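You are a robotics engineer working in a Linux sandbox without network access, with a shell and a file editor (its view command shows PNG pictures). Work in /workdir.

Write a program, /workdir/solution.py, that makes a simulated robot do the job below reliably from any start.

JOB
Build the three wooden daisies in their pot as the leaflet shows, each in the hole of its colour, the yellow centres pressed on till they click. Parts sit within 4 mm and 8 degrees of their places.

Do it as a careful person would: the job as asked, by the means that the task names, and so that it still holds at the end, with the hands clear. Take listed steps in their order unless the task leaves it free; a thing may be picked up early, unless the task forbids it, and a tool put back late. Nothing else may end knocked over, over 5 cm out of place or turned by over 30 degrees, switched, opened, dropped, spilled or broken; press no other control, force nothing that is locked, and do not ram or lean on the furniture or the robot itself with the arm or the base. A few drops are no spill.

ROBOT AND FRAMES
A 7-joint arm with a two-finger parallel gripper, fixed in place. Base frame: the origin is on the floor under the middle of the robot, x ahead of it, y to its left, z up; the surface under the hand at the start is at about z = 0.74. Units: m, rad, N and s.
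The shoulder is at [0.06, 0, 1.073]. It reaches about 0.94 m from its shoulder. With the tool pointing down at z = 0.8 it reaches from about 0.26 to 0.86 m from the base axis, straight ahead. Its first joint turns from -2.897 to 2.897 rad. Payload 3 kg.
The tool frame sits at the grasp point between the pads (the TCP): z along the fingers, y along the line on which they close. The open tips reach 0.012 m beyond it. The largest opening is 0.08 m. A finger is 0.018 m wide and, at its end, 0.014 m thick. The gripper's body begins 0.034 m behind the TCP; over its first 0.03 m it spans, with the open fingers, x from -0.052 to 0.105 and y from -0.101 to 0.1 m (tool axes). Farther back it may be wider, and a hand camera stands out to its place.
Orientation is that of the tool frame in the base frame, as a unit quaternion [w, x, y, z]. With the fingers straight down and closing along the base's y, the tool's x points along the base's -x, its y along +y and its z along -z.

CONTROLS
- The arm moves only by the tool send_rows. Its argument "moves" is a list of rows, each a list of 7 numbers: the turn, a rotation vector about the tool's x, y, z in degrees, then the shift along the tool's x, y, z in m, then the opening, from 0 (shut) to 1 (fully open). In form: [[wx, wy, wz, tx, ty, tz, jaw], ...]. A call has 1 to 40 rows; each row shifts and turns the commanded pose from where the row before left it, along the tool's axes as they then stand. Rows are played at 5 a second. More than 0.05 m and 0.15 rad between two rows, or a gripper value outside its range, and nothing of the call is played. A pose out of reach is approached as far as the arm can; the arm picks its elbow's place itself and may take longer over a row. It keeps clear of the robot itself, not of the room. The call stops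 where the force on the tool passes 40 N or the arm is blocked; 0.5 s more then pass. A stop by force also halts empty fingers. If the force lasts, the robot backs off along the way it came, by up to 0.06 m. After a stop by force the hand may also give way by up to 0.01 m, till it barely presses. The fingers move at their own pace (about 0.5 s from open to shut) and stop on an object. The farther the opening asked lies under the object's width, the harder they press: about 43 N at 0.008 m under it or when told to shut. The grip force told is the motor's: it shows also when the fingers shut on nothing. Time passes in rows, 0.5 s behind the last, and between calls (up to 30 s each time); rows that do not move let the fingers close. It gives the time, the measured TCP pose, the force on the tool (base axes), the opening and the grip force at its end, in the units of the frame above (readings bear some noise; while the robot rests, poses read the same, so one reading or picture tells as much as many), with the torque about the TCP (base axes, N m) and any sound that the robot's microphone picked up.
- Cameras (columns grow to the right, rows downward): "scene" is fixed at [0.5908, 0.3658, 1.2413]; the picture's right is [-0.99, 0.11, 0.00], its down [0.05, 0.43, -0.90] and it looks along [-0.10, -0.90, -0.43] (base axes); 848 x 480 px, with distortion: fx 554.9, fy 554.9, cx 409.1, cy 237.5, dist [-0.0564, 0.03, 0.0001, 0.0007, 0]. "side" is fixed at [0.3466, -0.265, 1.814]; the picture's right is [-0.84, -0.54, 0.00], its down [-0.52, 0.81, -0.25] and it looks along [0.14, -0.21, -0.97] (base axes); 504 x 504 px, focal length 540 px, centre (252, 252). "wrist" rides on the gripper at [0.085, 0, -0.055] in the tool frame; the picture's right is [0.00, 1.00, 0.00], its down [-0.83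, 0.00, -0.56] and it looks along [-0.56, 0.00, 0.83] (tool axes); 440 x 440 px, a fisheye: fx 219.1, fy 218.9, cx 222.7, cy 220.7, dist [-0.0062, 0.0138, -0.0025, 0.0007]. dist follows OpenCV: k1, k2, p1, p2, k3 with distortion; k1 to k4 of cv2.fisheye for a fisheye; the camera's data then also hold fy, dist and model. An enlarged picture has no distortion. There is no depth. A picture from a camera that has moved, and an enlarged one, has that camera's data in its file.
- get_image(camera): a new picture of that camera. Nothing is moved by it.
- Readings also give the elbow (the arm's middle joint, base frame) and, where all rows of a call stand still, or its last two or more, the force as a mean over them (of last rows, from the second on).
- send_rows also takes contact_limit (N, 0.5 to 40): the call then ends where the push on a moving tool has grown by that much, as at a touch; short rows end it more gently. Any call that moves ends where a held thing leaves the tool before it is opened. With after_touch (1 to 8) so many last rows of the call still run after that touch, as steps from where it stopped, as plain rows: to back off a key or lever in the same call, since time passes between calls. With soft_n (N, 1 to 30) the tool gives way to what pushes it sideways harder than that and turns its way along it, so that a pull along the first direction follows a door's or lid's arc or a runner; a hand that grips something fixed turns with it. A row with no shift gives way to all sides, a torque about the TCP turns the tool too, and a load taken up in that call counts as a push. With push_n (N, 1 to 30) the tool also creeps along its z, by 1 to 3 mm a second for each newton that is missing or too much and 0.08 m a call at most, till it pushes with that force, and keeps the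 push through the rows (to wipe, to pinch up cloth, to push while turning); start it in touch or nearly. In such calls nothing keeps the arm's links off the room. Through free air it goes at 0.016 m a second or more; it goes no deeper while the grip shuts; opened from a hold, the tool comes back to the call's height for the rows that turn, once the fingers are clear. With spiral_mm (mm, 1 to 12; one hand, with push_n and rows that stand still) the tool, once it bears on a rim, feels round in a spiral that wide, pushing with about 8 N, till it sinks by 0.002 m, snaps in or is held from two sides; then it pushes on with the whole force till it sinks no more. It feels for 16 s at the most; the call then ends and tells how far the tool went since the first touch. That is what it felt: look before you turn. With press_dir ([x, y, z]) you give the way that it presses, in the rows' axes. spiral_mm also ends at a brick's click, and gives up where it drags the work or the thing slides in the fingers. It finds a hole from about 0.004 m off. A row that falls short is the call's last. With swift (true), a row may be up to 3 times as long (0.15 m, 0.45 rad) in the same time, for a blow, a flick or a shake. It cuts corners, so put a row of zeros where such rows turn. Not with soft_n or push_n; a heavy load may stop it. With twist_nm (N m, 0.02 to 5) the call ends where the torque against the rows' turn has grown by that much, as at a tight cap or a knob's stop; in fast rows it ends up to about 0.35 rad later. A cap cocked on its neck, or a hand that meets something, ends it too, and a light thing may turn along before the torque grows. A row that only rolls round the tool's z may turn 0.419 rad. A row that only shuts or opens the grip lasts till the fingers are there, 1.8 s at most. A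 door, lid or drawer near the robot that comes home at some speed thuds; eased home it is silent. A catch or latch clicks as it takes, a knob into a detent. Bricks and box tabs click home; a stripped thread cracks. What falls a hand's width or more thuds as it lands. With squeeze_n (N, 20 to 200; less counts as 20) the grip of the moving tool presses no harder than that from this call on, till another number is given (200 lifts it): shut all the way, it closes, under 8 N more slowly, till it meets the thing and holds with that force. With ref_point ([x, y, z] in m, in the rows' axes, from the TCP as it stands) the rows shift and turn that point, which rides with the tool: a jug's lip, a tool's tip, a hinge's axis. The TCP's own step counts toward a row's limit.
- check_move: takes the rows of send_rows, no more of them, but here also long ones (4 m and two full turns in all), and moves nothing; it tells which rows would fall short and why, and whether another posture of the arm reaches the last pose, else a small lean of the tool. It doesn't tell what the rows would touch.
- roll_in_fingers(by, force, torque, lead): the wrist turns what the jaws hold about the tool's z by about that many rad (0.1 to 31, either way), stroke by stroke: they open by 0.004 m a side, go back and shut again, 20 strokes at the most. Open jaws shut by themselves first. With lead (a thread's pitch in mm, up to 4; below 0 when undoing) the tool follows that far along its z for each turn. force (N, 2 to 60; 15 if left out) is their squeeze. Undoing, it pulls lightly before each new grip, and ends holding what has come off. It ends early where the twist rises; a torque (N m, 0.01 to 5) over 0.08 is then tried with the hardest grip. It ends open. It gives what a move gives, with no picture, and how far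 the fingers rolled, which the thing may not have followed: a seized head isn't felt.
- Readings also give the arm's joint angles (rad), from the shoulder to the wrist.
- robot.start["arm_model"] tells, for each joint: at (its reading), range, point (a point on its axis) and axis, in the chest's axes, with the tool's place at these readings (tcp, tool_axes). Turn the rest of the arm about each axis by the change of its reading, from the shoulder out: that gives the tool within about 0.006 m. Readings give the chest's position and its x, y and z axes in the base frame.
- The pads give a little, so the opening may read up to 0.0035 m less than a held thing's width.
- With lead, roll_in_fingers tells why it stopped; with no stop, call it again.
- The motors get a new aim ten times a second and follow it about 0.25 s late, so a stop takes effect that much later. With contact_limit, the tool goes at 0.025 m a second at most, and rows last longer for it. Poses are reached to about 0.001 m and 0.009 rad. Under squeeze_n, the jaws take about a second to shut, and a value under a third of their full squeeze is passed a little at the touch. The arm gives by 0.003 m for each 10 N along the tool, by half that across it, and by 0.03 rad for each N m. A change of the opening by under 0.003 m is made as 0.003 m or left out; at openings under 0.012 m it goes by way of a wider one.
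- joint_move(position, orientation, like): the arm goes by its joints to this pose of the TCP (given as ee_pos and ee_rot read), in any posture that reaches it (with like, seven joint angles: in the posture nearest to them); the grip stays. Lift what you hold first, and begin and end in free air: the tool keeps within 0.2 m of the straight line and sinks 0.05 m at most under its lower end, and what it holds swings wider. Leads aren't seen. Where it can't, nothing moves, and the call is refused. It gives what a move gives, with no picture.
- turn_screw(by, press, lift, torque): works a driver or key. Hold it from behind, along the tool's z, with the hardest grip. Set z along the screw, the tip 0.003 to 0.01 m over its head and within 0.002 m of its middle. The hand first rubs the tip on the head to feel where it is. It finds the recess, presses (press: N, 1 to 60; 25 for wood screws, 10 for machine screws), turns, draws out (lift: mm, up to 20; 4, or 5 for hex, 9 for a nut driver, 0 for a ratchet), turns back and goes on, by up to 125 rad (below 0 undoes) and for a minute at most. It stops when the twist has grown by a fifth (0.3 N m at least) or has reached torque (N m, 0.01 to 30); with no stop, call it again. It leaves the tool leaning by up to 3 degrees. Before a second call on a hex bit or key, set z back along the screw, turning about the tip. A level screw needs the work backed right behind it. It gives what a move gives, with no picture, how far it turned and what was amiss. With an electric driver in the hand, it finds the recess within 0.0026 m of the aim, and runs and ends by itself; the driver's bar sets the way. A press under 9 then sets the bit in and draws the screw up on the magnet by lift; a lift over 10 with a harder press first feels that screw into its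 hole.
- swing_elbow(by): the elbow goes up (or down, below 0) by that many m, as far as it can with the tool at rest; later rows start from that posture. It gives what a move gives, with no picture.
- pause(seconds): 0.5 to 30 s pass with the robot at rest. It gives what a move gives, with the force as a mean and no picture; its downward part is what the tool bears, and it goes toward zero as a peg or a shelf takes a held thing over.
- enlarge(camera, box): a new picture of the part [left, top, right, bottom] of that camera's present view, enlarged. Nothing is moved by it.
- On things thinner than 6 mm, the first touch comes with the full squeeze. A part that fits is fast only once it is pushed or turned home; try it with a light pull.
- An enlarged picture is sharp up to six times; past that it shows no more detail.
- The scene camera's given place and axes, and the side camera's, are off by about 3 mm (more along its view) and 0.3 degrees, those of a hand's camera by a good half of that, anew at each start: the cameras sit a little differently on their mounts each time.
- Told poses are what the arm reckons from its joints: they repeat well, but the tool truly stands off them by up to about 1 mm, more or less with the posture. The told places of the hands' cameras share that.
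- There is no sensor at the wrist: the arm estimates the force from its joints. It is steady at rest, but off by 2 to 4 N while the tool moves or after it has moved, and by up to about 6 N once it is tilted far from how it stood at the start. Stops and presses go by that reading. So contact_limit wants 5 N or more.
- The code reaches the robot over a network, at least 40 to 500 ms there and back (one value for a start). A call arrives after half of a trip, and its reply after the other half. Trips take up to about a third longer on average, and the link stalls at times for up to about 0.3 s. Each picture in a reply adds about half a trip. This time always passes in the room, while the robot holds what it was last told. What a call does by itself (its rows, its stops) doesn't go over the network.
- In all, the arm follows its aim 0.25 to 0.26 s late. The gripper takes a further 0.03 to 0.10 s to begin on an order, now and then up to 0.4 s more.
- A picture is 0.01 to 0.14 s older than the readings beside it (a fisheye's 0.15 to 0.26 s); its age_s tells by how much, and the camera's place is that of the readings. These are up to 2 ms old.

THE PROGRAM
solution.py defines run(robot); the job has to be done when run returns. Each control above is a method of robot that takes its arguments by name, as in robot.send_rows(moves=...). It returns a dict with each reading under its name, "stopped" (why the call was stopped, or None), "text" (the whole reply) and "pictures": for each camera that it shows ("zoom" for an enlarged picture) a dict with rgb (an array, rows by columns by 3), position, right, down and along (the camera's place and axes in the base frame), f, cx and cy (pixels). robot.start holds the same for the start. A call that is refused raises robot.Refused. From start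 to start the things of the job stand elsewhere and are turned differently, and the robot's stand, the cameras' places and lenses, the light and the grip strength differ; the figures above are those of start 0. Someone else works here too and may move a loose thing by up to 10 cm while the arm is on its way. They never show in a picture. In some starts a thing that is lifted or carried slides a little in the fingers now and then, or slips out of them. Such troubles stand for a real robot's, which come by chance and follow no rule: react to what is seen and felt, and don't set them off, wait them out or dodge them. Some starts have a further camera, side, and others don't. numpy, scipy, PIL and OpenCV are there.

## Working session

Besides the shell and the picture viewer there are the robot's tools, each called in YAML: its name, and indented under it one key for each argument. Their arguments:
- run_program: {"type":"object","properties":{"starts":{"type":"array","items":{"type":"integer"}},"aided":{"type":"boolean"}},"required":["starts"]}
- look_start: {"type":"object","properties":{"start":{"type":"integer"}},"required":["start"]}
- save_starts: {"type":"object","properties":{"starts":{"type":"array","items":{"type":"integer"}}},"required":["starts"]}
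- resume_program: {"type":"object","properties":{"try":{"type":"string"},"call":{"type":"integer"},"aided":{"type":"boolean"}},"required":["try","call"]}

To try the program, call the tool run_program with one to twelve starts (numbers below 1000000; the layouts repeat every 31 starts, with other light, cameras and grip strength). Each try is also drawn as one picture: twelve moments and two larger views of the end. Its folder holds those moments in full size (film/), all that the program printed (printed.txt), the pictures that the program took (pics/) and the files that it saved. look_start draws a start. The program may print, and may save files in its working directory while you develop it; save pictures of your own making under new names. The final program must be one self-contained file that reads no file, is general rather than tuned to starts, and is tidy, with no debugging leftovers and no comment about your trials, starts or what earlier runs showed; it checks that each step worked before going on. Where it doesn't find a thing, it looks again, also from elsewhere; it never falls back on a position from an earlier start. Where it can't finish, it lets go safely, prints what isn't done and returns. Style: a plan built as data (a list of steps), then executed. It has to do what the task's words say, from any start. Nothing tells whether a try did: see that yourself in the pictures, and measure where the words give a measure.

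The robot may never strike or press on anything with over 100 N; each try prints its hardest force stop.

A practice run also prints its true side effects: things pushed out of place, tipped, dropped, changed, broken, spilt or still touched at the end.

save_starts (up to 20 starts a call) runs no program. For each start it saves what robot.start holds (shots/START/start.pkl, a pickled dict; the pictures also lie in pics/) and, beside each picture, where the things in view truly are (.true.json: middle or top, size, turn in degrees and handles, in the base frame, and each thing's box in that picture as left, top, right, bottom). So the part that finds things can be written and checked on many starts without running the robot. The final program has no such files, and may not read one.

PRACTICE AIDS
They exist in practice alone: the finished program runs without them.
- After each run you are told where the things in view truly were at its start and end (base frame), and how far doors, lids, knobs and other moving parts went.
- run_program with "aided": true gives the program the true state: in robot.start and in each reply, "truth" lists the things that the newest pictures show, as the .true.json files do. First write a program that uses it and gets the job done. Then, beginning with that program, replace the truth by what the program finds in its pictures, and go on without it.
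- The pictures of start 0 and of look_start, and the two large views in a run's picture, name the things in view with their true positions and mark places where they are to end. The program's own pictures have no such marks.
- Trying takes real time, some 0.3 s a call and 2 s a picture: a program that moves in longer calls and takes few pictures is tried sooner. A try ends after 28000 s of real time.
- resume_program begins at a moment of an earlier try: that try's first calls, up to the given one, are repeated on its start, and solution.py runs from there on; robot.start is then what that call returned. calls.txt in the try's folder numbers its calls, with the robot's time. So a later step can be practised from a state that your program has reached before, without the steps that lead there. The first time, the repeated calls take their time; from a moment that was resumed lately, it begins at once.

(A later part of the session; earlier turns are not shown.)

```bash
cd /workdir && cat dev/p4_robot.py
```

```text
# ---------------------------------------------------------------- the hand

SQUEEZE = 36
TOUCH = 6


class Mishap(Exception):
    """A step did not go as planned; it may be tried again."""


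class Hand:
    """Moves the tool, keeps its readings and takes the hand camera's pictures."""

    def __init__(self, robot):
        self.robot, self.chain = robot, Chain(robot.start)
        self.lens = robot.start['pictures']['wrist']
        self.read(robot.start)
        self.aim, self.jaw = self.tool, self.opening
        self.mount = inverse(self.tool) @ camera_pose(self.lens)
        self.mount_error, self.balance = np.zeros(3), np.ones(3)
        self.clicks = 0

    def read(self, reply):
        w, x, y, z = reply['ee_rot']
        self.tool = pose(reply['ee_pos'], Rotation.from_quat([x, y, z, w]).as_matrix())
        self.angles, self.opening = np.array(reply['joint angles']), reply['opening']
        self.force = np.array(reply['ft_force'])

    def follow(self, poses, **options):
        """Go through the poses, one a row; gives the reason if the robot stopped."""
        jaw = float(np.clip(self.jaw / FULL_OPENING, 0, 1))
        for first in range(0, len(poses), 40):
            batch = poses[first:first + 40]
            rows = [[*(turn_between(A, B) / DEG).tolist(), *apply(inverse(A), B[:3, 3]).tolist(), jaw]
                    for A, B in zip([self.aim] + batch, batch)]
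            reply = self.robot.send_rows(moves=rows, **options)
            self.read(reply)
            self.clicks += any(word in str(reply.get('heard')) for word in ('snap', 'click'))
            self.aim = self.tool if reply['stopped'] else batch[-1]
            if reply['stopped']:
                return reply['stopped']
        return None

    def go(self, legs):
        """Go along a route through free air."""
        poses = [T for leg in legs if leg for T in leg[2:-1:3] + [leg[-1]] * 2]
        stopped = self.follow(poses + poses[-1:])
        if not stopped and np.linalg.norm(self.tool[:3, 3] - self.aim[:3, 3]) > 3 * MM:
            stopped = self.follow([self.aim] * 3)
        if not stopped and np.linalg.norm(self.tool[:3, 3] - self.aim[:3, 3]) > 3 * MM:
            miss, self.aim = inverse(self.tool) @ self.aim, self.tool
            stopped = 'it fell short' if np.linalg.norm(miss[:3, 3]) > 8 * MM else self.step(miss)
        if stopped:
            raise Mishap(f'the arm stopped on its way: {stopped}')

    def step(self, change, stride=0.02, **options):
        """Shift and turn the tool by a small pose change given in its own frame."""
        swing = turn_between(np.eye(4), change)
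        count = int(max(np.linalg.norm(change[:3, 3]) / stride, np.linalg.norm(swing) / 0.06)) + 1
        return self.follow([self.aim @ pose(change[:3, 3] * t, turn(swing * t))
                            for t in np.arange(1, count + 1) / count], **options)

    def shift(self, by, stride=0.02, **options):
        return self.step(pose(by @ self.aim[:3, :3]), stride, **options)

    def feel(self, goal, stride=4 * MM, limit=TOUCH):
        """Go to a nearby pose, but stop at a touch."""
        return self.step(inverse(self.tool) @ goal, stride, contact_limit=limit)

    def settle(self, goal, pivot, within):
        """Correct the pose until a point that rides with the tool is right, seen from above."""
        for _ in range(8):
            miss = apply(goal, pivot) - apply(self.tool, pivot)
            if np.hypot(*miss[:2]) < within and abs(miss[2]) < 1 * MM:
                return
            stopped = self.shift(0.75 * miss)
            if stopped:
                raise Mishap(f'the arm stopped: {stopped}')

    def grip(self, opening):
        self.jaw = opening
        self.follow([self.aim], squeeze_n=SQUEEZE)

    def shut(self):
        """Shut the empty fingers."""
        self.grip(0.0)
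        if self.opening > 2.5 * MM:
            self.grip(self.opening + 12 * MM)
            raise Mishap('something is between the fingers')

    def lift_elbow(self):
        """Bring the elbow back up if it has wandered to one side."""
        if abs(self.angles[2]) > 0.45:
            self.read(self.robot.swing_elbow(by=0.2))
            self.aim = self.tool

    def view(self, picture):
        tool = camera_pose(picture) @ inverse(self.mount)
        camera = tool @ shifted(self.mount, self.mount_error)
        return View(picture, camera, tool, self.opening, self.balance)

    def overview(self):
        return self.view(self.robot.get_image(camera='wrist')['pictures']['wrist'])

    def close_up(self, point, radius):
        """An enlarged view of a ball in the room; the whole picture if that lies at its edge."""
        whole = View(self.lens, self.tool @ shifted(self.mount, self.mount_error))
        pixel, size = whole.project(point), np.array(whole.rgb.shape[1::-1])
        off = np.linalg.norm(pixel - size / 2) / self.lens['f']
        if off > 50 * DEG:
            return self.overview()
        spread = min(np.arctan(radius / np.linalg.norm(point - whole.eye)), (72 * DEG - off) / 1.4)
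        half = int(max(self.lens['f'] * spread, 34))
        corner = np.clip(pixel.round().astype(int) - half, 0, size - 2 * half)
        reply = self.robot.enlarge(camera='wrist', box=[*corner.tolist(), *(corner + 2 * half).tolist()])
        return self.view(reply['pictures']['zoom'])

    def measure_mount(self):
        """Find how far the camera sits off its told place from the open fingertips."""
        views = [self.close_up(apply(self.tool, (5 * MM, side * 47 * MM, 3 * MM)), 16 * MM)
                 for side in (1, -1)]
        tool = views[0].tool
        for view in views:
            view.hand = []
        T, score = fit(OPEN_FINGERTIPS, tool, views, (3, 3, 3, 0, 0, 0), reach=4 * MM)
        if score > 0.45:
            self.mount_error = self.mount_error - apply(inverse(tool), T[:3, 3])
        return score > 0.45


# ---------------------------------------------------------------- the things on the table

@dataclass(eq=False)
class Part:
    kind: Kind
    pose: np.ndarray
    daisy: str = None       # the colour of the daisy that it is built into

    def middle(self):
        return apply(self.pose, self.kind.middle)


@dataclass(eq=False)
class Patch:
    """A patch of colour in a picture, laid on a level plane."""
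    colour: str
    middle: np.ndarray
    area: float
    length: float
    direction: float
    eye: np.ndarray
    view: View = None

    def at_height(self, z):
        return self.eye + (self.middle - self.eye) * (z - self.eye[2]) / (self.middle[2] - self.eye[2])

    def kinds(self):
        """The parts that could make such a patch."""
        if self.colour in ('blue', 'pink', 'white') and self.area < max(0.3 * self.length ** 2, 3e-4):
            return []
        return [kind for kind in KINDS.values() if kind.colour == self.colour
                and 0.8 * kind.radius < self.length < 2.6 * kind.radius + 0.015]


@dataclass
class Scene:
    """Where everything is thought to be."""
    pot: np.ndarray = None
    board: np.ndarray = None
    leaflet: np.ndarray = None
    parts: list = field(default_factory=list)

    def solids(self, but=()):
        if self.board is None:
            return [(TABLE, pose((0, 0, TABLE_Z + 0.2)))]
        things = [(POT.bulk, self.pot), (BOARD.bulk, self.board)]
        things += [] if self.leaflet is None else [(LEAFLET.bulk + [WALL], self.leaflet)]
        things += [(part.kind.bulk, part.pose) for part in self.parts if part not in but]
        return [(piece, T) for pieces, T in things for piece in pieces]

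    def screens(self, but=()):
        """The solids that can hide a part."""
        return [(piece, T) for piece, T in self.solids(but) if piece not in (TABLE, PLATE)]

    def coloured(self, but=()):
        """The solids that show in the colours of the parts."""
        return [(piece, T) for piece, T in self.solids(but) if piece not in BOARD.bulk]

    def on_board(self, points, border=0.0):
        flat = apply(inverse(self.board), points)[..., :2]
        return (np.abs(flat) < PLATE.high[:2] - border).all(-1)

    def on_pot(self, points):
        return np.linalg.norm((points - self.pot[:3, 3])[..., :2], axis=-1) < POT_TOP_RADIUS

    def floor(self, points, border=0.0):
        """The height of the table, the board or the pot under these points."""
        return self.board[2, 3] + (POT_HEIGHT * self.on_pot(points)
                                   - BOARD_THICKNESS * ~self.on_board(points, border))

    def support(self, point):
        """The height of what a part stands on at this point."""
        spot = apply(inverse(self.board), point) * [1, 1, 0] + 3 * MM * UP
        return self.floor(point) + RAIL_HEIGHT * any(rails.distance(spot) < 0 for rails in RAILS)

    def loose(self, kind=None):
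        return [part for part in self.parts if part.daisy is None and kind in (None, part.kind)]

    def missing(self):
        have = [part.kind.name for part in self.parts]
        wanted = [step.part for step in PLAN if step.action == 'mount']
        return {name for name in wanted if have.count(name) < wanted.count(name)}

    def stack(self, daisy):
        return [part for part in self.parts if part.daisy == daisy]

    def seat(self, kind, daisy):
        """The pose in which a part belongs, on what the daisy has so far."""
        stack, spin = self.stack(daisy), spin_of(self.pot)
        if kind.is_stem:
            return upright(apply(self.pot, [*HOLES[daisy] * MM, -HOLE_DEPTH]), spin)
        stem = stack[0]
        if kind.name == 'leaf sleeve':
            height, spin = HOLE_DEPTH, spin + LEAF_SPINS[daisy]
        else:
            height = stem.kind.neck + sum(part.kind.height for part in stack[2:])
        axes = stem.pose[:3, :3] @ turn((spin - spin_of(stem.pose)) * UP)
        return pose(apply(stem.pose, height * UP), axes)

    def lean(self, daisy, point):
        """Tip a daisy in its hole, so that its axis passes through a point."""
        stem = self.stack(daisy)[0].pose
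        axes = turn(np.cross(stem[:3, 2], unit(point - stem[:3, 3]))) @ stem[:3, :3]
        change = pose(stem[:3, 3], axes) @ inverse(stem)
        for part in self.stack(daisy):
            part.pose = change @ part.pose


def patches(view, colours, middle, half, scene=None, known=(), grain=1.5 * MM):
    """The patches of these colours on a level square, but for those that known solids explain."""
    steps = np.arange(-half, half, grain)
    points = middle + np.stack([*np.meshgrid(steps, steps), np.zeros((len(steps),) * 2)], -1)
    pixels = view.project(points)
    seen, found = view.inside(pixels), []
    for colour in colours:
        mask = seen & (sample(view.likeness(colour), pixels) > 0.5)
        if colour == 'white':
            brightness, board = sample(view.rgb.max(2), pixels), seen & scene.on_board(points)
            mask &= brightness > 1.4 * (np.percentile(brightness[board], 40) if board.any() else 0)
        mask[mask] = ~view.hidden(view.eye + 1.3 * (points[mask] - view.eye), known, slack=-4 * MM)
        joined = cv2.dilate(mask.astype(np.uint8), np.ones((3, 3), np.uint8))
        count, labels = cv2.connectedComponents(joined)
        for label in range(1, count):
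            spots = points[mask & (labels == label)]
            if len(spots) * grain ** 2 > (9 * MM) ** 2:
                direction = bearing(np.linalg.eigh(np.cov(spots[:, :2].T))[1][:, 1])
                found.append(Patch(colour, spots.mean(0), len(spots) * grain ** 2,
                                   np.ptp(spots @ level(direction)), direction, view.eye))
    return found


def pot_guesses(view):
    """Poses of the pot from pink and blue patches that lie as its rings do."""
    top = np.array([*(view.eye + 0.2 * unit(view.camera[:3, 2] * [1, 1, 0]))[:2],
                    TABLE_Z + BOARD_THICKNESS + POT_HEIGHT])
    rings = [patch for patch in patches(view, ('pink', 'blue'), top, 0.55)
             if patch.length < 42 * MM]
    pink, blue = (np.array([*HOLES[colour], 0]) * MM for colour in ('pink', 'blue'))
    guesses = []
    for a, b in itertools.permutations(rings, 2):
        misfit = abs(np.linalg.norm(b.middle - a.middle) - np.linalg.norm(blue - pink))
        if (a.colour, b.colour) == ('pink', 'blue') and misfit < 10 * MM:
            spin = bearing(b.middle - a.middle) - bearing(blue - pink)
            place = (a.middle + b.middle - turn(spin * UP) @ (pink + blue)) / 2
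            guesses.append((misfit + 0.3 * abs(a.length + b.length - 50 * MM), upright(place, spin)))
    return [T for _, T in sorted(guesses, key=lambda guess: guess[0])]


def tidy(kind, T):
    """The same pose of a round part, with its y axis level."""
    if kind.order:
        return T
    y = unit(np.cross(UP, T[:3, 2]) + 1e-3 * np.array([0, 1, 0]))
    x = unit(np.cross(y, T[:3, 2]))
    return pose(T[:3, 3], np.array([x, np.cross(T[:3, 2], x), T[:3, 2]]).T)


def resting_poses(kind, patch, scene):
    """The poses in which a part may lie under a patch, in two rounds: the usual ones first."""
    def resting(leans, headings=(0,), spins=(0,), slides=(0,), lifts=(0,)):
        for lean, heading, spin, slide, lift in itertools.product(leans, headings, spins, slides, lifts):
            axes = turn(heading * UP) @ turn([0, lean * DEG, 0]) @ turn(spin * UP)
            mass = (kind.neck / 2 + slide * MM) * UP if kind.is_stem else kind.middle
            height = floor + lift * MM + (axes @ mass)[2] - (kind.corners @ axes[2]).min()
            place = patch.at_height(height + 0.2 * (height - floor) * (not kind.is_stem))
            yield pose((*place[:2], height) - axes @ mass, axes)

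    around, along = np.linspace(0, 2 * np.pi, 8, endpoint=False), patch.direction
    floor = min(scene.support(patch.middle), patch.middle[2])
    if kind.is_stem:
        ends, away = (along, along + np.pi), unit((patch.middle - patch.eye) * [1, 1, 0])
        feet = [patch.at_height(floor) + (k * MM - patch.length / 2) * away for k in range(-20, 10, 6)]
        feet += [*apply(scene.board, RACK_SEATS)]
        return ([*resting([90], ends, slides=(0, -8, 8)), *map(upright, feet)],
                [*resting([90], ends, slides=range(-40, 41, 8), lifts=(0, 12, 24)),
                 *resting([50, 62, 76, 104, 118, 130], ends, slides=range(-16, 17, 8))])
    if kind.name == 'yellow centre':
        return [*resting([0, 180]), *resting([97], around)], []
    if kind.name == 'leaf sleeve':
        return ([*resting([0], spins=along + np.arange(0, 180, 30) * DEG)],
                [*resting([90], around + along, [np.pi / 2]), *resting([25], around, around[:4]),
                 *resting([180], spins=around[:4])])
    spins = np.arange(3) * 2 * np.pi / kind.order / 3
    overturned = [180] if kind.name.startswith('large') else []
    return [*resting([0], spins=spins)], [*resting([24], around, spins), *resting(overturned, spins=spins)]


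def visible_share(kind, T, view, screens):
    points = apply(T, kind.skin)
    return np.mean(view.inside(view.project(points)) & ~view.hidden(points, screens, 1.5 * MM))


def refit(kind, T, views, scene, screens):
    """A loose part's pose, out of the floor, and set on its support if it stands upright."""
    T, score = fit(kind, T, views, (3, 3, 2, 4, 4, 6), 3 * MM, screens)
    corners, sight = apply(T, kind.corners), views[0].eye - T[:3, 3]
    floors = np.minimum(scene.floor(corners, 4 * MM), scene.floor(corners.mean(0), -kind.radius))
    sunk = (floors - corners[:, 2]).max()
    if 1.2 * MM < sunk < 8 * MM:
        T, score = fit(kind, shifted(T, sight * sunk / sight[2]), views, (2, 2, 0.2, 2, 2, 4),
                       2.5 * MM, screens)
    over = T[2, 3] - scene.support(T[:3, 3])
    if lean_of(T) < (5 if kind.order else 10) * DEG and abs(over) < 3.5 * MM:
        stands = upright(T[:3, 3] - sight * over / sight[2], spin_of(T))
        return fit(kind, stands, views, (2, 2, 0.4, 0, 0, 4), 2.5 * MM, screens)
    return T, score


def identify(sightings, scene, screens):
    """The part that best explains the patches seen at one place, or None."""
    sightings = sorted(sightings, key=lambda patch: -patch.area)
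    first, views = sightings[0], [patch.view for patch in sightings]
    best = 0.0, None, None
    kinds = [kind for kind in first.kinds() if not kind.is_stem or kind.name in scene.missing()]
    for round_ in range(2):
        for kind in kinds:
            for guess in resting_poses(kind, first, scene)[round_]:
                T, score = fit(kind, guess, views[:2], (6, 6, 4, 9, 9, 12), 6 * MM, screens, most=110)
                shown = max(visible_share(kind, T, view, screens) for view in views[:2])
                if T[:3, 2] @ guess[:3, 2] > np.cos((20 if kind.order else 40) * DEG):
                    best = max(best, (score * min(1, shown / 0.6), kind, T), key=lambda entry: entry[0])
        if best[0] > 0.55:
            break
    score, kind, T = best
    if score > 0.28:
        T, score = refit(kind, T, views, scene, screens)
    return Part(kind, tidy(kind, T)) if score > 0.36 else None
```

```bash
cd /workdir && cat dev/p3_plan.py; cat dev/lib.py; cat lg.sh; cat dev/sab.py
```

```text
# ---------------------------------------------------------------- the arm and its room

AMPLE = 8 * MM
WRIST_RADIUS = 58 * MM
STRETCHED_ELBOW = 0.56


class Chain:
    """The arm's joints, from the robot's own description of them."""

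    def __init__(self, start):
        model = start['arm_model']
        chest = pose(start['chest position'], rigid(start['chest axes']))
        self.at, self.limits = np.array(model['at']), np.array(model['range'])
        self.points = apply(chest, model['point'])
        self.axes = unit(np.array(model['axis']) @ chest[:3, :3].T)
        self.tool = chest @ pose(model['tcp'], rigid(model['tool_axes']))
        self.shoulder = self.points[1]
        self.limits[3, 0] = STRETCHED_ELBOW

    def lines(self, angles):
        """A point on each joint's axis, these axes, and the tool's pose."""
        T, points, axes = np.eye(4), [], []
        for point, axis, change in zip(self.points, self.axes, angles - self.at):
            R = turn(axis * change)
            T = T @ pose(point - R @ point, R)
            points.append(apply(T, point))
            axes.append(T[:3, :3] @ axis)
        return np.array(points), np.array(axes), T @ self.tool

    def follow(self, angles, tool):
        """The joint angles nearest to the given ones that reach a pose, or None."""
        for _ in range(25):
            points, axes, T = self.lines(angles)
            miss = np.r_[tool[:3, 3] - T[:3, 3], T[:3, :3] @ turn_between(T, tool)]
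            if np.abs(miss).max() < 0.5 * MM:
                return angles
            J = np.vstack([np.cross(axes, T[:3, 3] - points).T, axes.T])
            step = J.T @ np.linalg.solve(J @ J.T + 1e-5 * np.eye(6), miss)
            angles = angles + step * min(1, 0.25 / np.abs(step).max())
        return None

    def spare(self, angles):
        """How far each joint is from its nearer limit."""
        return np.minimum(angles - self.limits[:, 0], self.limits[:, 1] - angles)

    def posture(self, tool):
        """The joint angles at a pose when it is reached with the elbow up, or None."""
        azimuth = bearing(tool[:3, 3] - self.shoulder)
        middle = self.limits[6].mean()
        roll = middle + wrap(azimuth - heading_and_lean(tool)[0] - middle)
        return self.follow(np.array([azimuth, 0.5, 0, 1.8, 0, 0.85, roll]), tool)

    def balls(self, angles):
        """Middles of balls that fill the wrist and the forearm."""
        points, axes, _ = self.lines(angles)
        wrist, side = points[5], axes[5]
        over_hand = wrist + np.cross(side, axes[6]) * (np.cross(side, axes[6]) @ (points[6] - wrist))
        return np.vstack([np.linspace(wrist + 0.01 * side, over_hand, 4),
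                          np.linspace(wrist + 0.04 * side, wrist + 0.075 * side, 2),
                          np.linspace(wrist + 0.075 * side - 0.04 * axes[4], points[3], 8)])


def heading_and_lean(tool):
    """A tool's axes as a heading and, in that heading's frame, a rotation vector."""
    flipped = tool[:3, :3] @ tool_axes(0)
    heading = spin_of(flipped)
    return heading, Rotation.from_matrix(turn(-heading * UP) @ flipped).as_rotvec()


def outer_skin(pieces, spacing):
    points = np.vstack([piece.skin(spacing) for piece in pieces])
    return points[np.min([piece.distance(points) for piece in pieces], 0) > -0.1 * MM]


PALM_SKIN = outer_skin(PALM, 7 * MM)
FINGER_SKINS = {side: outer_skin(pieces, 4 * MM) for side, pieces in FINGERS.items()}


def hand_skin(opening, load=()):
    """Points on the hand and on its load in the tool's frame, and the gap that each wants."""
    fingers = [skin + [0, side * opening / 2, 0] for side, skin in FINGER_SKINS.items()]
    points = np.vstack([PALM_SKIN, *fingers, np.reshape(load, (-1, 3))])
    return points, np.where(np.arange(len(points)) < len(PALM_SKIN), 3.5 * MM, 1.0 * MM)


class Room:
    """The things that the robot has to keep clear of, as (Convex, pose) pairs."""

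    def __init__(self, solids):
        self.solids = [(piece, inverse(T)) for piece, T in solids]
        corners = [apply(T, piece.corners) for piece, T in solids]
        self.low = np.array([c.min(0) for c in corners])
        self.high = np.array([c.max(0) for c in corners])

    def gaps(self, points, wanted, ample=AMPLE):
        """For each solid, the room left between it and the points, up to an ample one."""
        gaps = np.full(len(self.solids), ample)
        wanted = np.broadcast_to(wanted, len(points))
        low, high = self.low - wanted.max() - ample, self.high + wanted.max() + ample
        for i in np.flatnonzero(((low < points.max(0)) & (high > points.min(0))).all(1)):
            near = ((points > low[i]) & (points < high[i])).all(1)
            if near.any():
                piece, back = self.solids[i]
                gaps[i] = min(ample, (piece.distance(apply(back, points[near])) - wanted[near]).min())
        return gaps

    def robot_gaps(self, chain, angles, tool, skin):
        return np.minimum(self.gaps(apply(tool, skin[0]), skin[1]),
                          self.gaps(chain.balls(angles), WRIST_RADIUS + 4 * MM))


def awkwardness(chain, room, tool, opening, rise):
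    """A cost for coming straight down to a pose from so high over it; None if that can't be done."""
    points, wanted = hand_skin(opening)
    gaps = AMPLE
    for height in np.linspace(0, rise, int(rise / (15 * MM)) + 2):
        gaps = np.minimum(gaps, room.gaps(apply(tool, points) + height * UP, wanted))
        if gaps.min() < 0:
            return None
    low = chain.posture(tool)
    high = None if low is None else chain.follow(low, shifted(tool, rise * UP))
    if high is None or np.abs(high - low).max() > 0.6:
        return None
    spare = np.minimum(chain.spare(low), chain.spare(high))
    arm_gaps = room.gaps(chain.balls(low), WRIST_RADIUS + 12 * MM, 3 * AMPLE)
    if spare.min() < 0.04 or spare[6] < 0.15 or arm_gaps.min() < 0:
        return None
    return (np.sum((1 - gaps / AMPLE) ** 2) + np.sum((1 - arm_gaps / (3 * AMPLE)) ** 2)
            + 1.5 * np.sum(np.maximum(1 - spare / 0.35, 0) ** 2)
            + 1.5 * max(1 - low[5] / 0.4, 0) ** 2 + 0.2 * low[4] ** 2 + 0.3 * (1 - spare[6] / np.pi) ** 2)


# ---------------------------------------------------------------- paths

def straight(start, by, stride):
    count = int(np.ceil(np.linalg.norm(by) / stride - 1e-6))
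    return [shifted(start, by * (k + 1) / count) for k in range(count)]


def crossing(start, goal, swing, righted):
    """Poses 1 cm and 3 degrees apart from one to another, on which the heading changes by swing.

    If righted, the tool points straight down half way.
    """
    (heading, lean), (_, last_lean) = heading_and_lean(start), heading_and_lean(goal)
    leaning = (2 * max(np.linalg.norm(lean), np.linalg.norm(last_lean)) if righted
               else np.linalg.norm(last_lean - lean))
    way = goal[:3, 3] - start[:3, 3]
    count = int(max(np.linalg.norm(way) / 0.01, np.hypot(swing, leaning) / (2.7 * DEG))) + 1
    poses = []
    for t in np.linspace(0, 1, count + 1):
        shares = (max(1 - 2 * t, 0), max(2 * t - 1, 0)) if righted else (1 - t, t)
        axes = turn((heading + t * swing) * UP) @ turn(shares[0] * lean + shares[1] * last_lean)
        poses.append(pose(start[:3, 3] + t * way, axes @ tool_axes(0)))
    return poses


def clear_heights(room, poses, skin, low):
    """Heights at which the poses pass over what is in their way; if low, no higher than need be."""
    heights = np.array([T[2, 3] for T in poses])
    if low:
        heights[1:-1] = heights.min()
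    lifts, needed = np.arange(0, 0.3, 0.012), np.zeros(len(poses))
    for k, T in enumerate(poses):
        points = apply(T, skin[0]) + (heights[k] - T[2, 3]) * UP
        lift = next((z for z in lifts if room.gaps(points + z * UP, skin[1]).min() >= AMPLE), 0.3)
        needed[k] = heights[k] + lift if lift else 0.0
    heights = np.maximum(heights, maximum_filter1d(needed, 7))
    heights = np.minimum(np.maximum.accumulate(heights), np.maximum.accumulate(heights[::-1])[::-1])
    index = np.arange(len(poses))
    return (heights - 0.01 * np.abs(index[:, None] - index)).max(1)


def route(chain, room, angles, start, goal, skin, low):
    """A clear way to a goal as three legs (up, across, down), or None."""
    swing = wrap(heading_and_lean(goal)[0] - heading_and_lean(start)[0])
    sweep = wrap(bearing(goal[:3, 3] - chain.shoulder) - bearing(start[:3, 3] - chain.shoulder))
    roll = angles[6] + angles[4] * np.cos(angles[5]) + sweep - chain.limits[6].mean()
    swings = sorted((swing, swing - np.sign(swing) * 2 * np.pi), key=lambda s: abs(roll - s))
    at_start = np.minimum(room.robot_gaps(chain, angles, start, skin) - 1 * MM, -0.5 * MM)
    least_spare = np.minimum(chain.spare(angles) - 0.02, 0)

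    def passes(legs):
        posture = angles
        for leg, least in zip(legs, (at_start, 0.9 * AMPLE, -0.5 * MM)):
            for T in leg:
                before, posture = posture, chain.follow(posture, T)
                if (posture is None or np.abs(posture - before).max() > 0.3
                        or (chain.spare(posture) < least_spare).any()
                        or (room.robot_gaps(chain, posture, T, skin) < least).any()):
                    return False
        return True

    for swing in (s for s in swings if abs(roll - s) < np.pi + 0.5):
        ways = [crossing(start, goal, swing, righted) for righted in (False, True)]
        profiles = [clear_heights(room, poses, skin, low) for poses in ways]
        for extra in (0, 0.02, 0.04, 0.07, 0.1, 0.14, 0.19, 0.24, 0.3):
            for poses, heights in zip(ways, profiles):
                heights = np.maximum(heights, min(start[2, 3], goal[2, 3]) + extra)
                across = [shifted(T, (z - T[2, 3]) * UP) for T, z in zip(poses, heights)]
                legs = (straight(start, across[0][:3, 3] - start[:3, 3], 0.008), across[1:],
                        straight(across[-1], goal[:3, 3] - across[-1][:3, 3], 0.008))
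                if passes(legs):
                    return legs
    return None


# ---------------------------------------------------------------- grasps

STEEPEST_LEAN = 47 * DEG
PAD_OFFSETS = np.array(list(itertools.product(range(-10, 11), np.arange(-14, 6, 0.5)))) * MM


@dataclass(eq=False)
class Grasp:
    grip: Grip
    hold: np.ndarray    # the part's pose in the tool's frame
    tilt: float         # of the tool against the part's axis
    opening: float      # of the fingers as they come down
    cost: float


def pad_place(kind, grip, axes, up, headroom, opening):
    """Where the TCP goes in a part's frame for these tool axes, and how well the pads hold.

    up: the vertical in the part's frame;  headroom: the height of its origin over the floor.
    Unless the tool comes from the side of the foot, the pads stay over that, to stand it up.
    """
    heights = np.arange(grip.span[0] + 0.5 * MM, grip.span[1], MM)
    flat = axes[:, [0, 2]]
    pads = grip.middle + PAD_OFFSETS @ flat.T
    drop = PAD_HALF * np.abs(flat.T @ UP).sum()
    fall = PAD_HALF * np.abs(flat.T @ up).sum() + (opening / 2 + 15 * MM) * abs(axes[:, 1] @ up)
    free = pads @ up + headroom - fall > grip.gap
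    if axes[2, 2] < 0.3:
        free &= pads[:, 2] - drop > 0.7 * grip.gap
    corners = kind.corners @ axes
    beside = corners[(np.abs(corners[:, 1]) > grip.width / 2 + 0.1 * MM)
                     & (np.abs(corners[:, 1]) < opening / 2 + 17 * MM)]
    x, z = ((beside[:, None, [0, 2]] - pads @ flat)[..., k] for k in (0, 1))
    free &= ~((np.abs(x) < PAD_HALF + 1.5 * MM) & (z < PAD_HALF + 1.5 * MM)).any(0)
    x, z = ((kind.height * UP - pads) @ flat).T
    free &= (z > -33.5 * MM) | (np.abs(x) > 30 * MM)
    pads, offsets = pads[free], PAD_OFFSETS[free]
    if not free.any():
        return None, 0.0
    lengths = []
    for line in grip.lines:
        touch = np.outer(heights, UP) + line * np.cross(axes[:, 1], UP)
        inside = PAD_HALF - np.abs((touch @ flat)[:, None] - pads @ flat).max(2)
        lengths.append(ramp(inside, 0.7 * MM, 1.4 * MM).sum(0))
    length = np.min(lengths, 0)
    best = (length - np.linalg.norm(offsets * [0.35, 0.15], axis=1) / MM).argmax()
    return pads[best] - PAD_Z * axes[:, 2], length[best] * MM


def grasps(part, scene):
    """The ways to take a part where it lies, the best first."""
    kind, T, floor = part.kind, part.pose, scene.floor(part.middle())
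    found, tilts = [], np.arange(-180, 180, 7.5) * DEG
    for grip in kind.grips:
        for spin, extra, tilt in itertools.product(kind.spins(), grip.spins, tilts):
            axes = tool_axes(spin + extra, tilt)
            world = T[:3, :3] @ axes
            if world[2, 2] > -np.cos(STEEPEST_LEAN) or abs(world[2, 1]) > np.sin(14 * DEG):
                continue
            for play, pinch in ((5 * MM, 0), (2.8 * MM, 0.6)):
                opening = grip.width + 2 * play
                place, length = pad_place(kind, grip, axes, T[2, :3], T[2, 3] - floor, opening)
                if length > 2.5 * MM:
                    cost = (grip.cost + pinch + 4 * max(1 - length / (7 * MM), 0)
                            + 1.5 * (1 + world[2, 2]) + (world[2, 1] / 0.2) ** 2
                            + (len(grip.spins) > 1) * extra ** 2)
                    found.append(Grasp(grip, inverse(pose(place, axes)), tilt, opening, cost))
    return sorted(found, key=lambda grasp: grasp.cost)
"""offline helpers: exec the program parts, load pictures and replay logged fits"""
import glob,json,pickle,sys,time,os
_src=''.join(open(f).read() for f in sorted(glob.glob('/workdir/dev/p[0-9]*.py')))
exec(compile(_src,'sol','exec'),globals())
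exec(open('/workdir/dev/vis.py').read(),globals())
exec(open('/workdir/dev/reg.py').read(),globals())
def picture(run,n,cam='zoom'):
    # n = the dbg call number (as in log.txt and calls.txt)
    calls=[int(l.split()[0]) for l in open(f'{run}/calls.txt') if l.split()[-1] in('enlarge','get_image')]
    files=sorted((f for f in os.listdir(f'{run}/pics') if f.endswith('.png') and not f.startswith('000_')),key=lambda f:int(f.split('_')[0]))
    f=f'{run}/pics/'+files[calls.index(n)]
    p=json.load(open(f[:-3]+'json')); p['rgb']=cv2.imread(f)[:,:,::-1]; return p
def load_fit(run,n):
    class U(pickle.Unpickler):
        def persistent_load(s,k):
            if k[0]=='obj': return REG[k[1]]
            _,num,cam,camera,tool,hand,bal=k
            v=View(picture(run,num,cam),camera,tool,0.0,bal); v.hand=hand; return v
    return U(open(f'{run}/fits/{n:03d}.pkl','rb')).load()
def load_builder(run,call=None):
    calls=sorted(int(f[:-4]) for f in os.listdir(f'{run}/states'))
    d=pickle.load(open(f'{run}/states/{max(c for c in calls if call is None or c<=call)}.pkl','rb'))
    b=Builder.__new__(Builder); b.hand=Hand.__new__(Hand); b.hand.__dict__.update(d['hand']); b.hand.robot=None
    b.hand.chain=Chain.__new__(Chain); b.hand.chain.__dict__.update(d['chain']); b.hand.lens=dict(d['lens'],rgb=np.zeros((440,440,3),np.uint8))
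    b.scene=Scene(**d['scene'],parts=[Part(KINDS[n],T,da) for n,T,da in d['parts']]); b.load=b.grip=b.hold=b.last_seen=None
    return b
def pt(T):
    h,l=heading_and_lean(T); return f"{np.round(T[:3,3]*1000,1)} head {h/DEG:.0f} tilt {-l[1]/DEG:.0f} roll {l[0]/DEG:.0f}"
def load_ident(run,n):
    d=load_fit(run,n); sc=Scene(**d['scene'],parts=[Part(KINDS[a],T,da) for a,T,da in d['parts']])
    return [Patch(**s) for s in d['sightings']],sc,d['truth']
#!/bin/bash
# lg.sh run from-pattern [to-pattern]: condensed log
awk -v a="$2" -v b="${3:-ZZZZ}" '$0~a{on=1} on&&$0~b&&!($0~a){exit} on' /workdir/runs/$1*/log.txt | grep -v "route to.*\]\|squeeze_n.*\]  $\|rows .* {} .*\]  $" | sed 's/np.float64//g; s/ q \[[^]]*\]//; s/contact_limit/cl/; s/  */ /g; s/(true yaw/(yaw/' | cut -c1-${W:-200}


# ======== practice only: let parts go on purpose, to try the recovery
import random, zlib
DROP={'stem':0.0,'sleeve':0.15,'bloom':0.35,'centre':0.5}; MISSPIN=0.3; SALT=3; UPTO=99
_rng=random.Random(); _B=[None]; _dropped=set()
_binit=Lookout.__init__
def _bi(self,robot):
    _binit(self,robot); _B[0]=self; _rng.seed(zlib.crc32(np.asarray(robot.start['pictures']['wrist']['rgb']).tobytes())+SALT)
Lookout.__init__=_bi
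_go=Hand.go
def _sgo(self,legs):
    b=_B[0]
    if b is not None and b.load is not None and getattr(b,'sab',None):
        b.sab=False; poses=[T for leg in legs for T in leg]; k=max(1,int(_rng.random()*len(poses)))
        _go(self,[poses[:k]]); log('SABOTAGE drop',b.load.name,f'at {k}/{len(poses)}',self.tool[:3,3]*1000); _print('SABOTAGE drop',b.load.name,np.round(self.tool[:3,3],3))
        self.jaw=b.grip.width+6*MM; self.follow([self.aim]+poses[k:k+12:2]+[poses[min(k+12,len(poses)-1)]]*2); self.grip(0.0)
        raise Mishap('the arm stopped on its way: the held thing left the tool')
    _go(self,legs)
Hand.go=_sgo
_mount=Builder.mount
def _smount(self,name,daisy):
    if (name,daisy) not in _dropped:
        _dropped.add((name,daisy)); self.sab=_rng.random()<DROP[name.split()[-1]]
        self.misspin=(name=='leaf sleeve' and _rng.random()<MISSPIN)*_rng.choice([-1,1])*_rng.uniform(7,35)*DEG
        if self.misspin: log('SABOTAGE spin',self.misspin/DEG); _print('SABOTAGE spin',round(self.misspin/DEG))
    LEAF_SPINS[daisy]+=self.misspin
    try: _mount(self,name,daisy)
    finally: LEAF_SPINS[daisy]-=self.misspin
Builder.mount=_smount

_carry0=carry_out
def carry_out(builder,step):
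    if step in PLAN[UPTO:-1]: return True
    return _carry0(builder,step)
```

```bash
cd /workdir && cat dev/dbg.py | head -120; ls runs | tail -20; cat runs/021_start18/printed.txt | grep -v "^  " | head -40
```

```text
# ======== practice logging (not part of the final program)
import os, sys, time, pickle
np.set_printoptions(precision=2,suppress=True,linewidth=190)
_LOG=open('log.txt','w'); _T0=time.time(); _N=[0]; _TRUTH={}; _CALLS=[0]
def log(*a): print(f'[{time.time()-_T0:5.0f} c{_CALLS[0]}]',*a,file=_LOG,flush=True)
_print=print
def print(*a,**k):
    if 'file' in k or not str(a[0]).startswith('  '): _print(*a,**k)
    if 'file' not in k: log('PRINT',*a)
def ps(T): return f"{np.round(T[:3,3]*1000,1)} lean {lean_of(T)/DEG:.1f} spin {spin_of(T)/DEG:.1f}"
def pt(T):
    h,l=heading_and_lean(T); return f"{np.round(T[:3,3]*1000,1)} head {h/DEG:.0f} tilt {-l[1]/DEG:.0f} roll {l[0]/DEG:.0f}"
def overlay(shape,T,view,screens=(),held=False):
    im=np.ascontiguousarray(np.clip(view.rgb,0,255).astype(np.uint8)[:,:,::-1])
    W=view.tool@T if held else T
    ch,outer=outline(shape,W,view,screens,200)
    for (u,v),o in zip(view.project(apply(W,shape.edges[ch,0])),outer):
        cv2.circle(im,(int(u*16),int(v*16)),11,(0,0,255) if o else (0,255,255),-1,cv2.LINE_AA,4)
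    return im
def _name(shape): return getattr(shape,'name',None) or [k for k,v in globals().items() if v is shape][0]
def _near(name,p):
    n={'yellow centre':'daisy centre','blue stem':'short stem','pink stem':'medium stem','white stem':'long stem'}.get(name,name)
    c=[t for t in _TRUTH.get('all',[]) if t['name']==n]
    if not c: return ''
    t=min(c,key=lambda t:np.linalg.norm(t['centre']-p)); return f"err {(p-t['centre'])*1000} (true yaw {t['yaw']} tilt {t['tilt']})"
_PICS={}
class _P(pickle.Pickler):
    def persistent_id(s,o):
        if isinstance(o,View): return ('view',*o.lens['_id'],o.camera,o.tool,o.hand,o._bal)
        if isinstance(o,(Convex,Shape)): return ('obj',GER[id(o)])
_vinit=View.__init__
def _vi(self,picture,camera=None,tool=None,opening=0.0,balance=(1,1,1)):
    _vinit(self,picture,camera,tool,opening,balance); self._bal=balance
View.__init__=_vi
_fit=fit
def fit(shape,guess,views,leeway,reach=4*MM,screens=(),held=False,pivot=None,most=260):
    T,s=_fit(shape,guess,views,leeway,reach,screens,held,pivot,most)
    who=sys._getframe(1).f_code.co_name
    if most>=200 and who not in ('find_leaflet','find_stems','<listcomp>','<dictcomp>','best_fit'): _report(who,shape,guess,views,leeway,reach,screens,held,pivot,T,s)
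    return T,s
_best=best_fit
def best_fit(shape,guesses,views,leeway,reach=4*MM,screens=(),held=False,pivot=None):
    T,s=_best(shape,guesses,views,leeway,reach,screens,held,pivot)
    _report(sys._getframe(1).f_code.co_name.replace('search','measure_hold'),shape,guesses[0],views,leeway,reach,screens,held,pivot,T,s); return T,s
def _report(who,shape,guess,views,leeway,reach,screens,held,pivot,T,s):
    if 1:
        _N[0]+=1; name=_name(shape); W=views[-1].tool@T if held and views else T
        log(f'  fit#{_N[0]} {who} {name}{" held" if held else ""} n={len(views)} score {s:.2f} {ps(T) if not held else T[:3,3]*1000} moved {(T[:3,3]-guess[:3,3])*1000} {turn_between(guess,T)/DEG}',_near(name,apply(W,shape.middle)))
        os.makedirs('fits',exist_ok=True)
        _P(open(f'fits/{_N[0]:03d}.pkl','wb')).dump(dict(shape=shape,guess=guess,views=views,leeway=leeway,reach=reach,screens=list(screens),held=held,pivot=pivot,result=T,score=s,who=who,truth=_TRUTH.get('all')))
        if views: cv2.imwrite(f'fits/{_N[0]:03d}.jpg',np.hstack([overlay(shape,T,v,screens,held) for v in views]))
class _Robot:
    def __init__(s,r): s._r=r; s.start=r.start; s.Refused=r.Refused
    def __getattr__(s,n):
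        f=getattr(s._r,n)
        def g(**k):
            _CALLS[0]+=1
            try: r=f(**k)
            except Exception as e: log('REFUSED',n,e); raise
            for c,p in (r.get('pictures') or {}).items(): p['_id']=(_CALLS[0],c)
            if r.get('truth') is not None:
                seen=r['truth']; _TRUTH['all']=seen+[t for t in _TRUTH.get('all',[]) if not any(u['name']==t['name'] and (np.linalg.norm(np.subtract(u['centre'],t['centre']))<.02 or t['name'] not in('daisy centre','leaf sleeve')) for u in seen)]
            if n=='swing_elbow': log('    swing',np.array(r['ee_pos'])*1000,'q',np.array(r['joint angles']),r['stopped'])
            if n=='send_rows':
                o={a:b for a,b in k.items() if a!='moves'}
                if o or r['stopped'] or r.get('heard') or len(k['moves'])>3: log(f'    rows {len(k["moves"])} {o} ->',np.array(r['ee_pos'])*1000,'F',r['ft_force'],'open',r['opening'],r['finger_force'],'q',np.array(r['joint angles']),(r['stopped'] or '')[:150],r.get('heard') or '')
            return r
        return g
_identify=identify
def identify(sightings,scene,screens):
    t=time.time(); p=_identify(sightings,scene,screens); f=sightings[0]
    log('identify',f.colour,len(sightings),'at',apply(inverse(scene.board),f.middle)*1000,f'area {f.area*1e6:.0f} len {f.length*1000:.0f} ->',p and p.kind.name,f'{time.time()-t:.1f}s')
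    if f.colour!='white' or p is not None:
        _N[0]+=1; os.makedirs('fits',exist_ok=True); log(f'  ident#{_N[0]}')
        _P(open(f'fits/{_N[0]:03d}.pkl','wb')).dump(dict(sightings=[s.__dict__ for s in sightings],scene=dict(pot=scene.pot,board=scene.board,leaflet=scene.leaflet),parts=[(q.kind.name,q.pose,q.daisy) for q in scene.parts],truth=_TRUTH.get('all')))
    if p is None: _N[0]+=1; log(f'  pic#{_N[0]}'); cv2.imwrite(f'fits/{_N[0]:03d}.jpg',np.hstack([np.clip(s.view.rgb,0,255).astype(np.uint8)[:,:,::-1] for s in sightings]))
    return p
_route=route
def route(chain,room,angles,start,goal,skin,low):
    t=time.time(); legs=_route(chain,room,angles,start,goal,skin,low)
    log('  route to',pt(goal),legs and [len(l) for l in legs],legs and [int(T[2,3]*1000) for T in legs[1][::6]],f'{time.time()-t:.1f}s'); return legs
_choices=Builder.choices
def _ch(self,part,daisy):
    t=time.time(); c=_choices(self,part,daisy)
    log(' choices',part.kind.name,apply(inverse(self.scene.board),part.middle())*1000,len(c),[(float(round(x.cost,1)),round(x.grasp.tilt/DEG),int(x.detour)) for x in c[:4]],f'{time.time()-t:.1f}s'); return c
Builder.choices=_ch
def save_state(b,step):
    os.makedirs('states',exist_ok=True)
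    h={k:v for k,v in b.hand.__dict__.items() if k not in('robot','chain','lens')}
    d=dict(hand=h,chain=b.hand.chain.__dict__,lens={k:v for k,v in b.hand.lens.items() if k!='rgb'},scene=dict(pot=b.scene.pot,board=b.scene.board,leaflet=b.scene.leaflet),
           parts=[(p.kind.name,p.pose,p.daisy) for p in b.scene.parts],step=PLAN.index(step) if step in PLAN else -1)
    pickle.dump(d,open(f'states/{_CALLS[0]}.pkl','wb'))
def load_state(robot,d):
    b=Builder.__new__(Builder); b.hand=Hand.__new__(Hand); b.hand.__dict__.update(d['hand']); b.hand.robot=robot
    b.hand.chain=Chain.__new__(Chain); b.hand.chain.__dict__.update(d['chain']); b.hand.lens=dict(d['lens'],rgb=np.zeros((440,440,3),np.uint8))
    b.scene=Scene(**d['scene'],parts=[Part(KINDS[n],T,da) for n,T,da in d['parts']]); b.load=b.grip=b.hold=b.last_seen=None
    return b
_carry=carry_out
def carry_out(builder,step):
    log('=== STEP',step); save_state(builder,step); r=_carry(builder,step); sc=builder.scene
    if step.action=='survey' and r: pickle.dump(dict(pot=sc.pot,board=sc.board,leaflet=sc.leaflet,parts=[(p.kind.name,p.pose) for p in sc.parts]),open('scene.pkl','wb'))
    return r
_run=run
def run(robot):
    try: (globals().get('experiment') or _run)(_Robot(robot))
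    except Exception:
        import traceback; log(traceback.format_exc()); raise
018_start8
018_start9
019_start12
019_start13
019_start14
019_start3
019_start8
019_start9
020_start13
020_start14
020_start15
020_start3
020_start8
020_start9
021_start13
021_start14
021_start15
021_start17
021_start18
021_start31
SABOTAGE spin 12
SABOTAGE spin 29
SABOTAGE drop large blue bloom [ 0.34 -0.48  0.93]
mount the large blue bloom of the blue daisy: the arm stopped on its way: the held thing left the tool
mount the large blue bloom of the blue daisy: the fingers touched something over the large blue bloom
mount the large blue bloom of the blue daisy: the fingers touched something over the large blue bloom
mount the large blue bloom of the blue daisy: the fingers touched something over the large blue bloom
mount the large blue bloom of the blue daisy: the fingers touched something over the large blue bloom
mount the large blue bloom of the blue daisy: the fingers touched something over the large blue bloom
mount the large blue bloom of the blue daisy: the fingers touched something over the large blue bloom
mount the large blue bloom of the blue daisy: the fingers touched something over the large blue bloom
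Not done: mount the large blue bloom of the blue daisy; mount the large pink bloom of the pink daisy; mount the large white bloom of the white daisy; mount the small white bloom of the pink daisy; mount the small pink bloom of the white daisy; mount the yellow centre of the blue daisy; press the yellow centre of the blue daisy; mount the yellow centre of the pink daisy; press the yellow centre of the pink daisy; mount the yellow centre of the white daisy; press the yellow centre of the white daisy; inspect; withdraw
```

```bash
cd /workdir && cat runs/021_start17/printed.txt | grep -v "^  " | head -30; ls runs/021_start17/states | sort -n | tr '\n' ' '
```

```text
SABOTAGE spin -14
SABOTAGE drop small white bloom [0.65 0.1  0.97]
mount the small white bloom of the pink daisy: the arm stopped on its way: the held thing left the tool
mount the small white bloom of the pink daisy: no small white bloom can be reached
mount the small white bloom of the pink daisy: no small white bloom can be reached
mount the small white bloom of the pink daisy: no small white bloom can be reached
mount the small white bloom of the pink daisy: no small white bloom can be reached
mount the small white bloom of the pink daisy: no small white bloom can be reached
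mount the small white bloom of the pink daisy: no small white bloom can be reached
mount the small white bloom of the pink daisy: no small white bloom can be reached
Not done: mount the small white bloom of the pink daisy; mount the small pink bloom of the white daisy; mount the yellow centre of the blue daisy; press the yellow centre of the blue daisy; mount the yellow centre of the pink daisy; press the yellow centre of the pink daisy; mount the yellow centre of the white daisy; press the yellow centre of the white daisy; inspect; withdraw
0.pkl 55.pkl 73.pkl 93.pkl 124.pkl 146.pkl 170.pkl 200.pkl 208.pkl 246.pkl 280.pkl 304.pkl 325.pkl 415.pkl 
```

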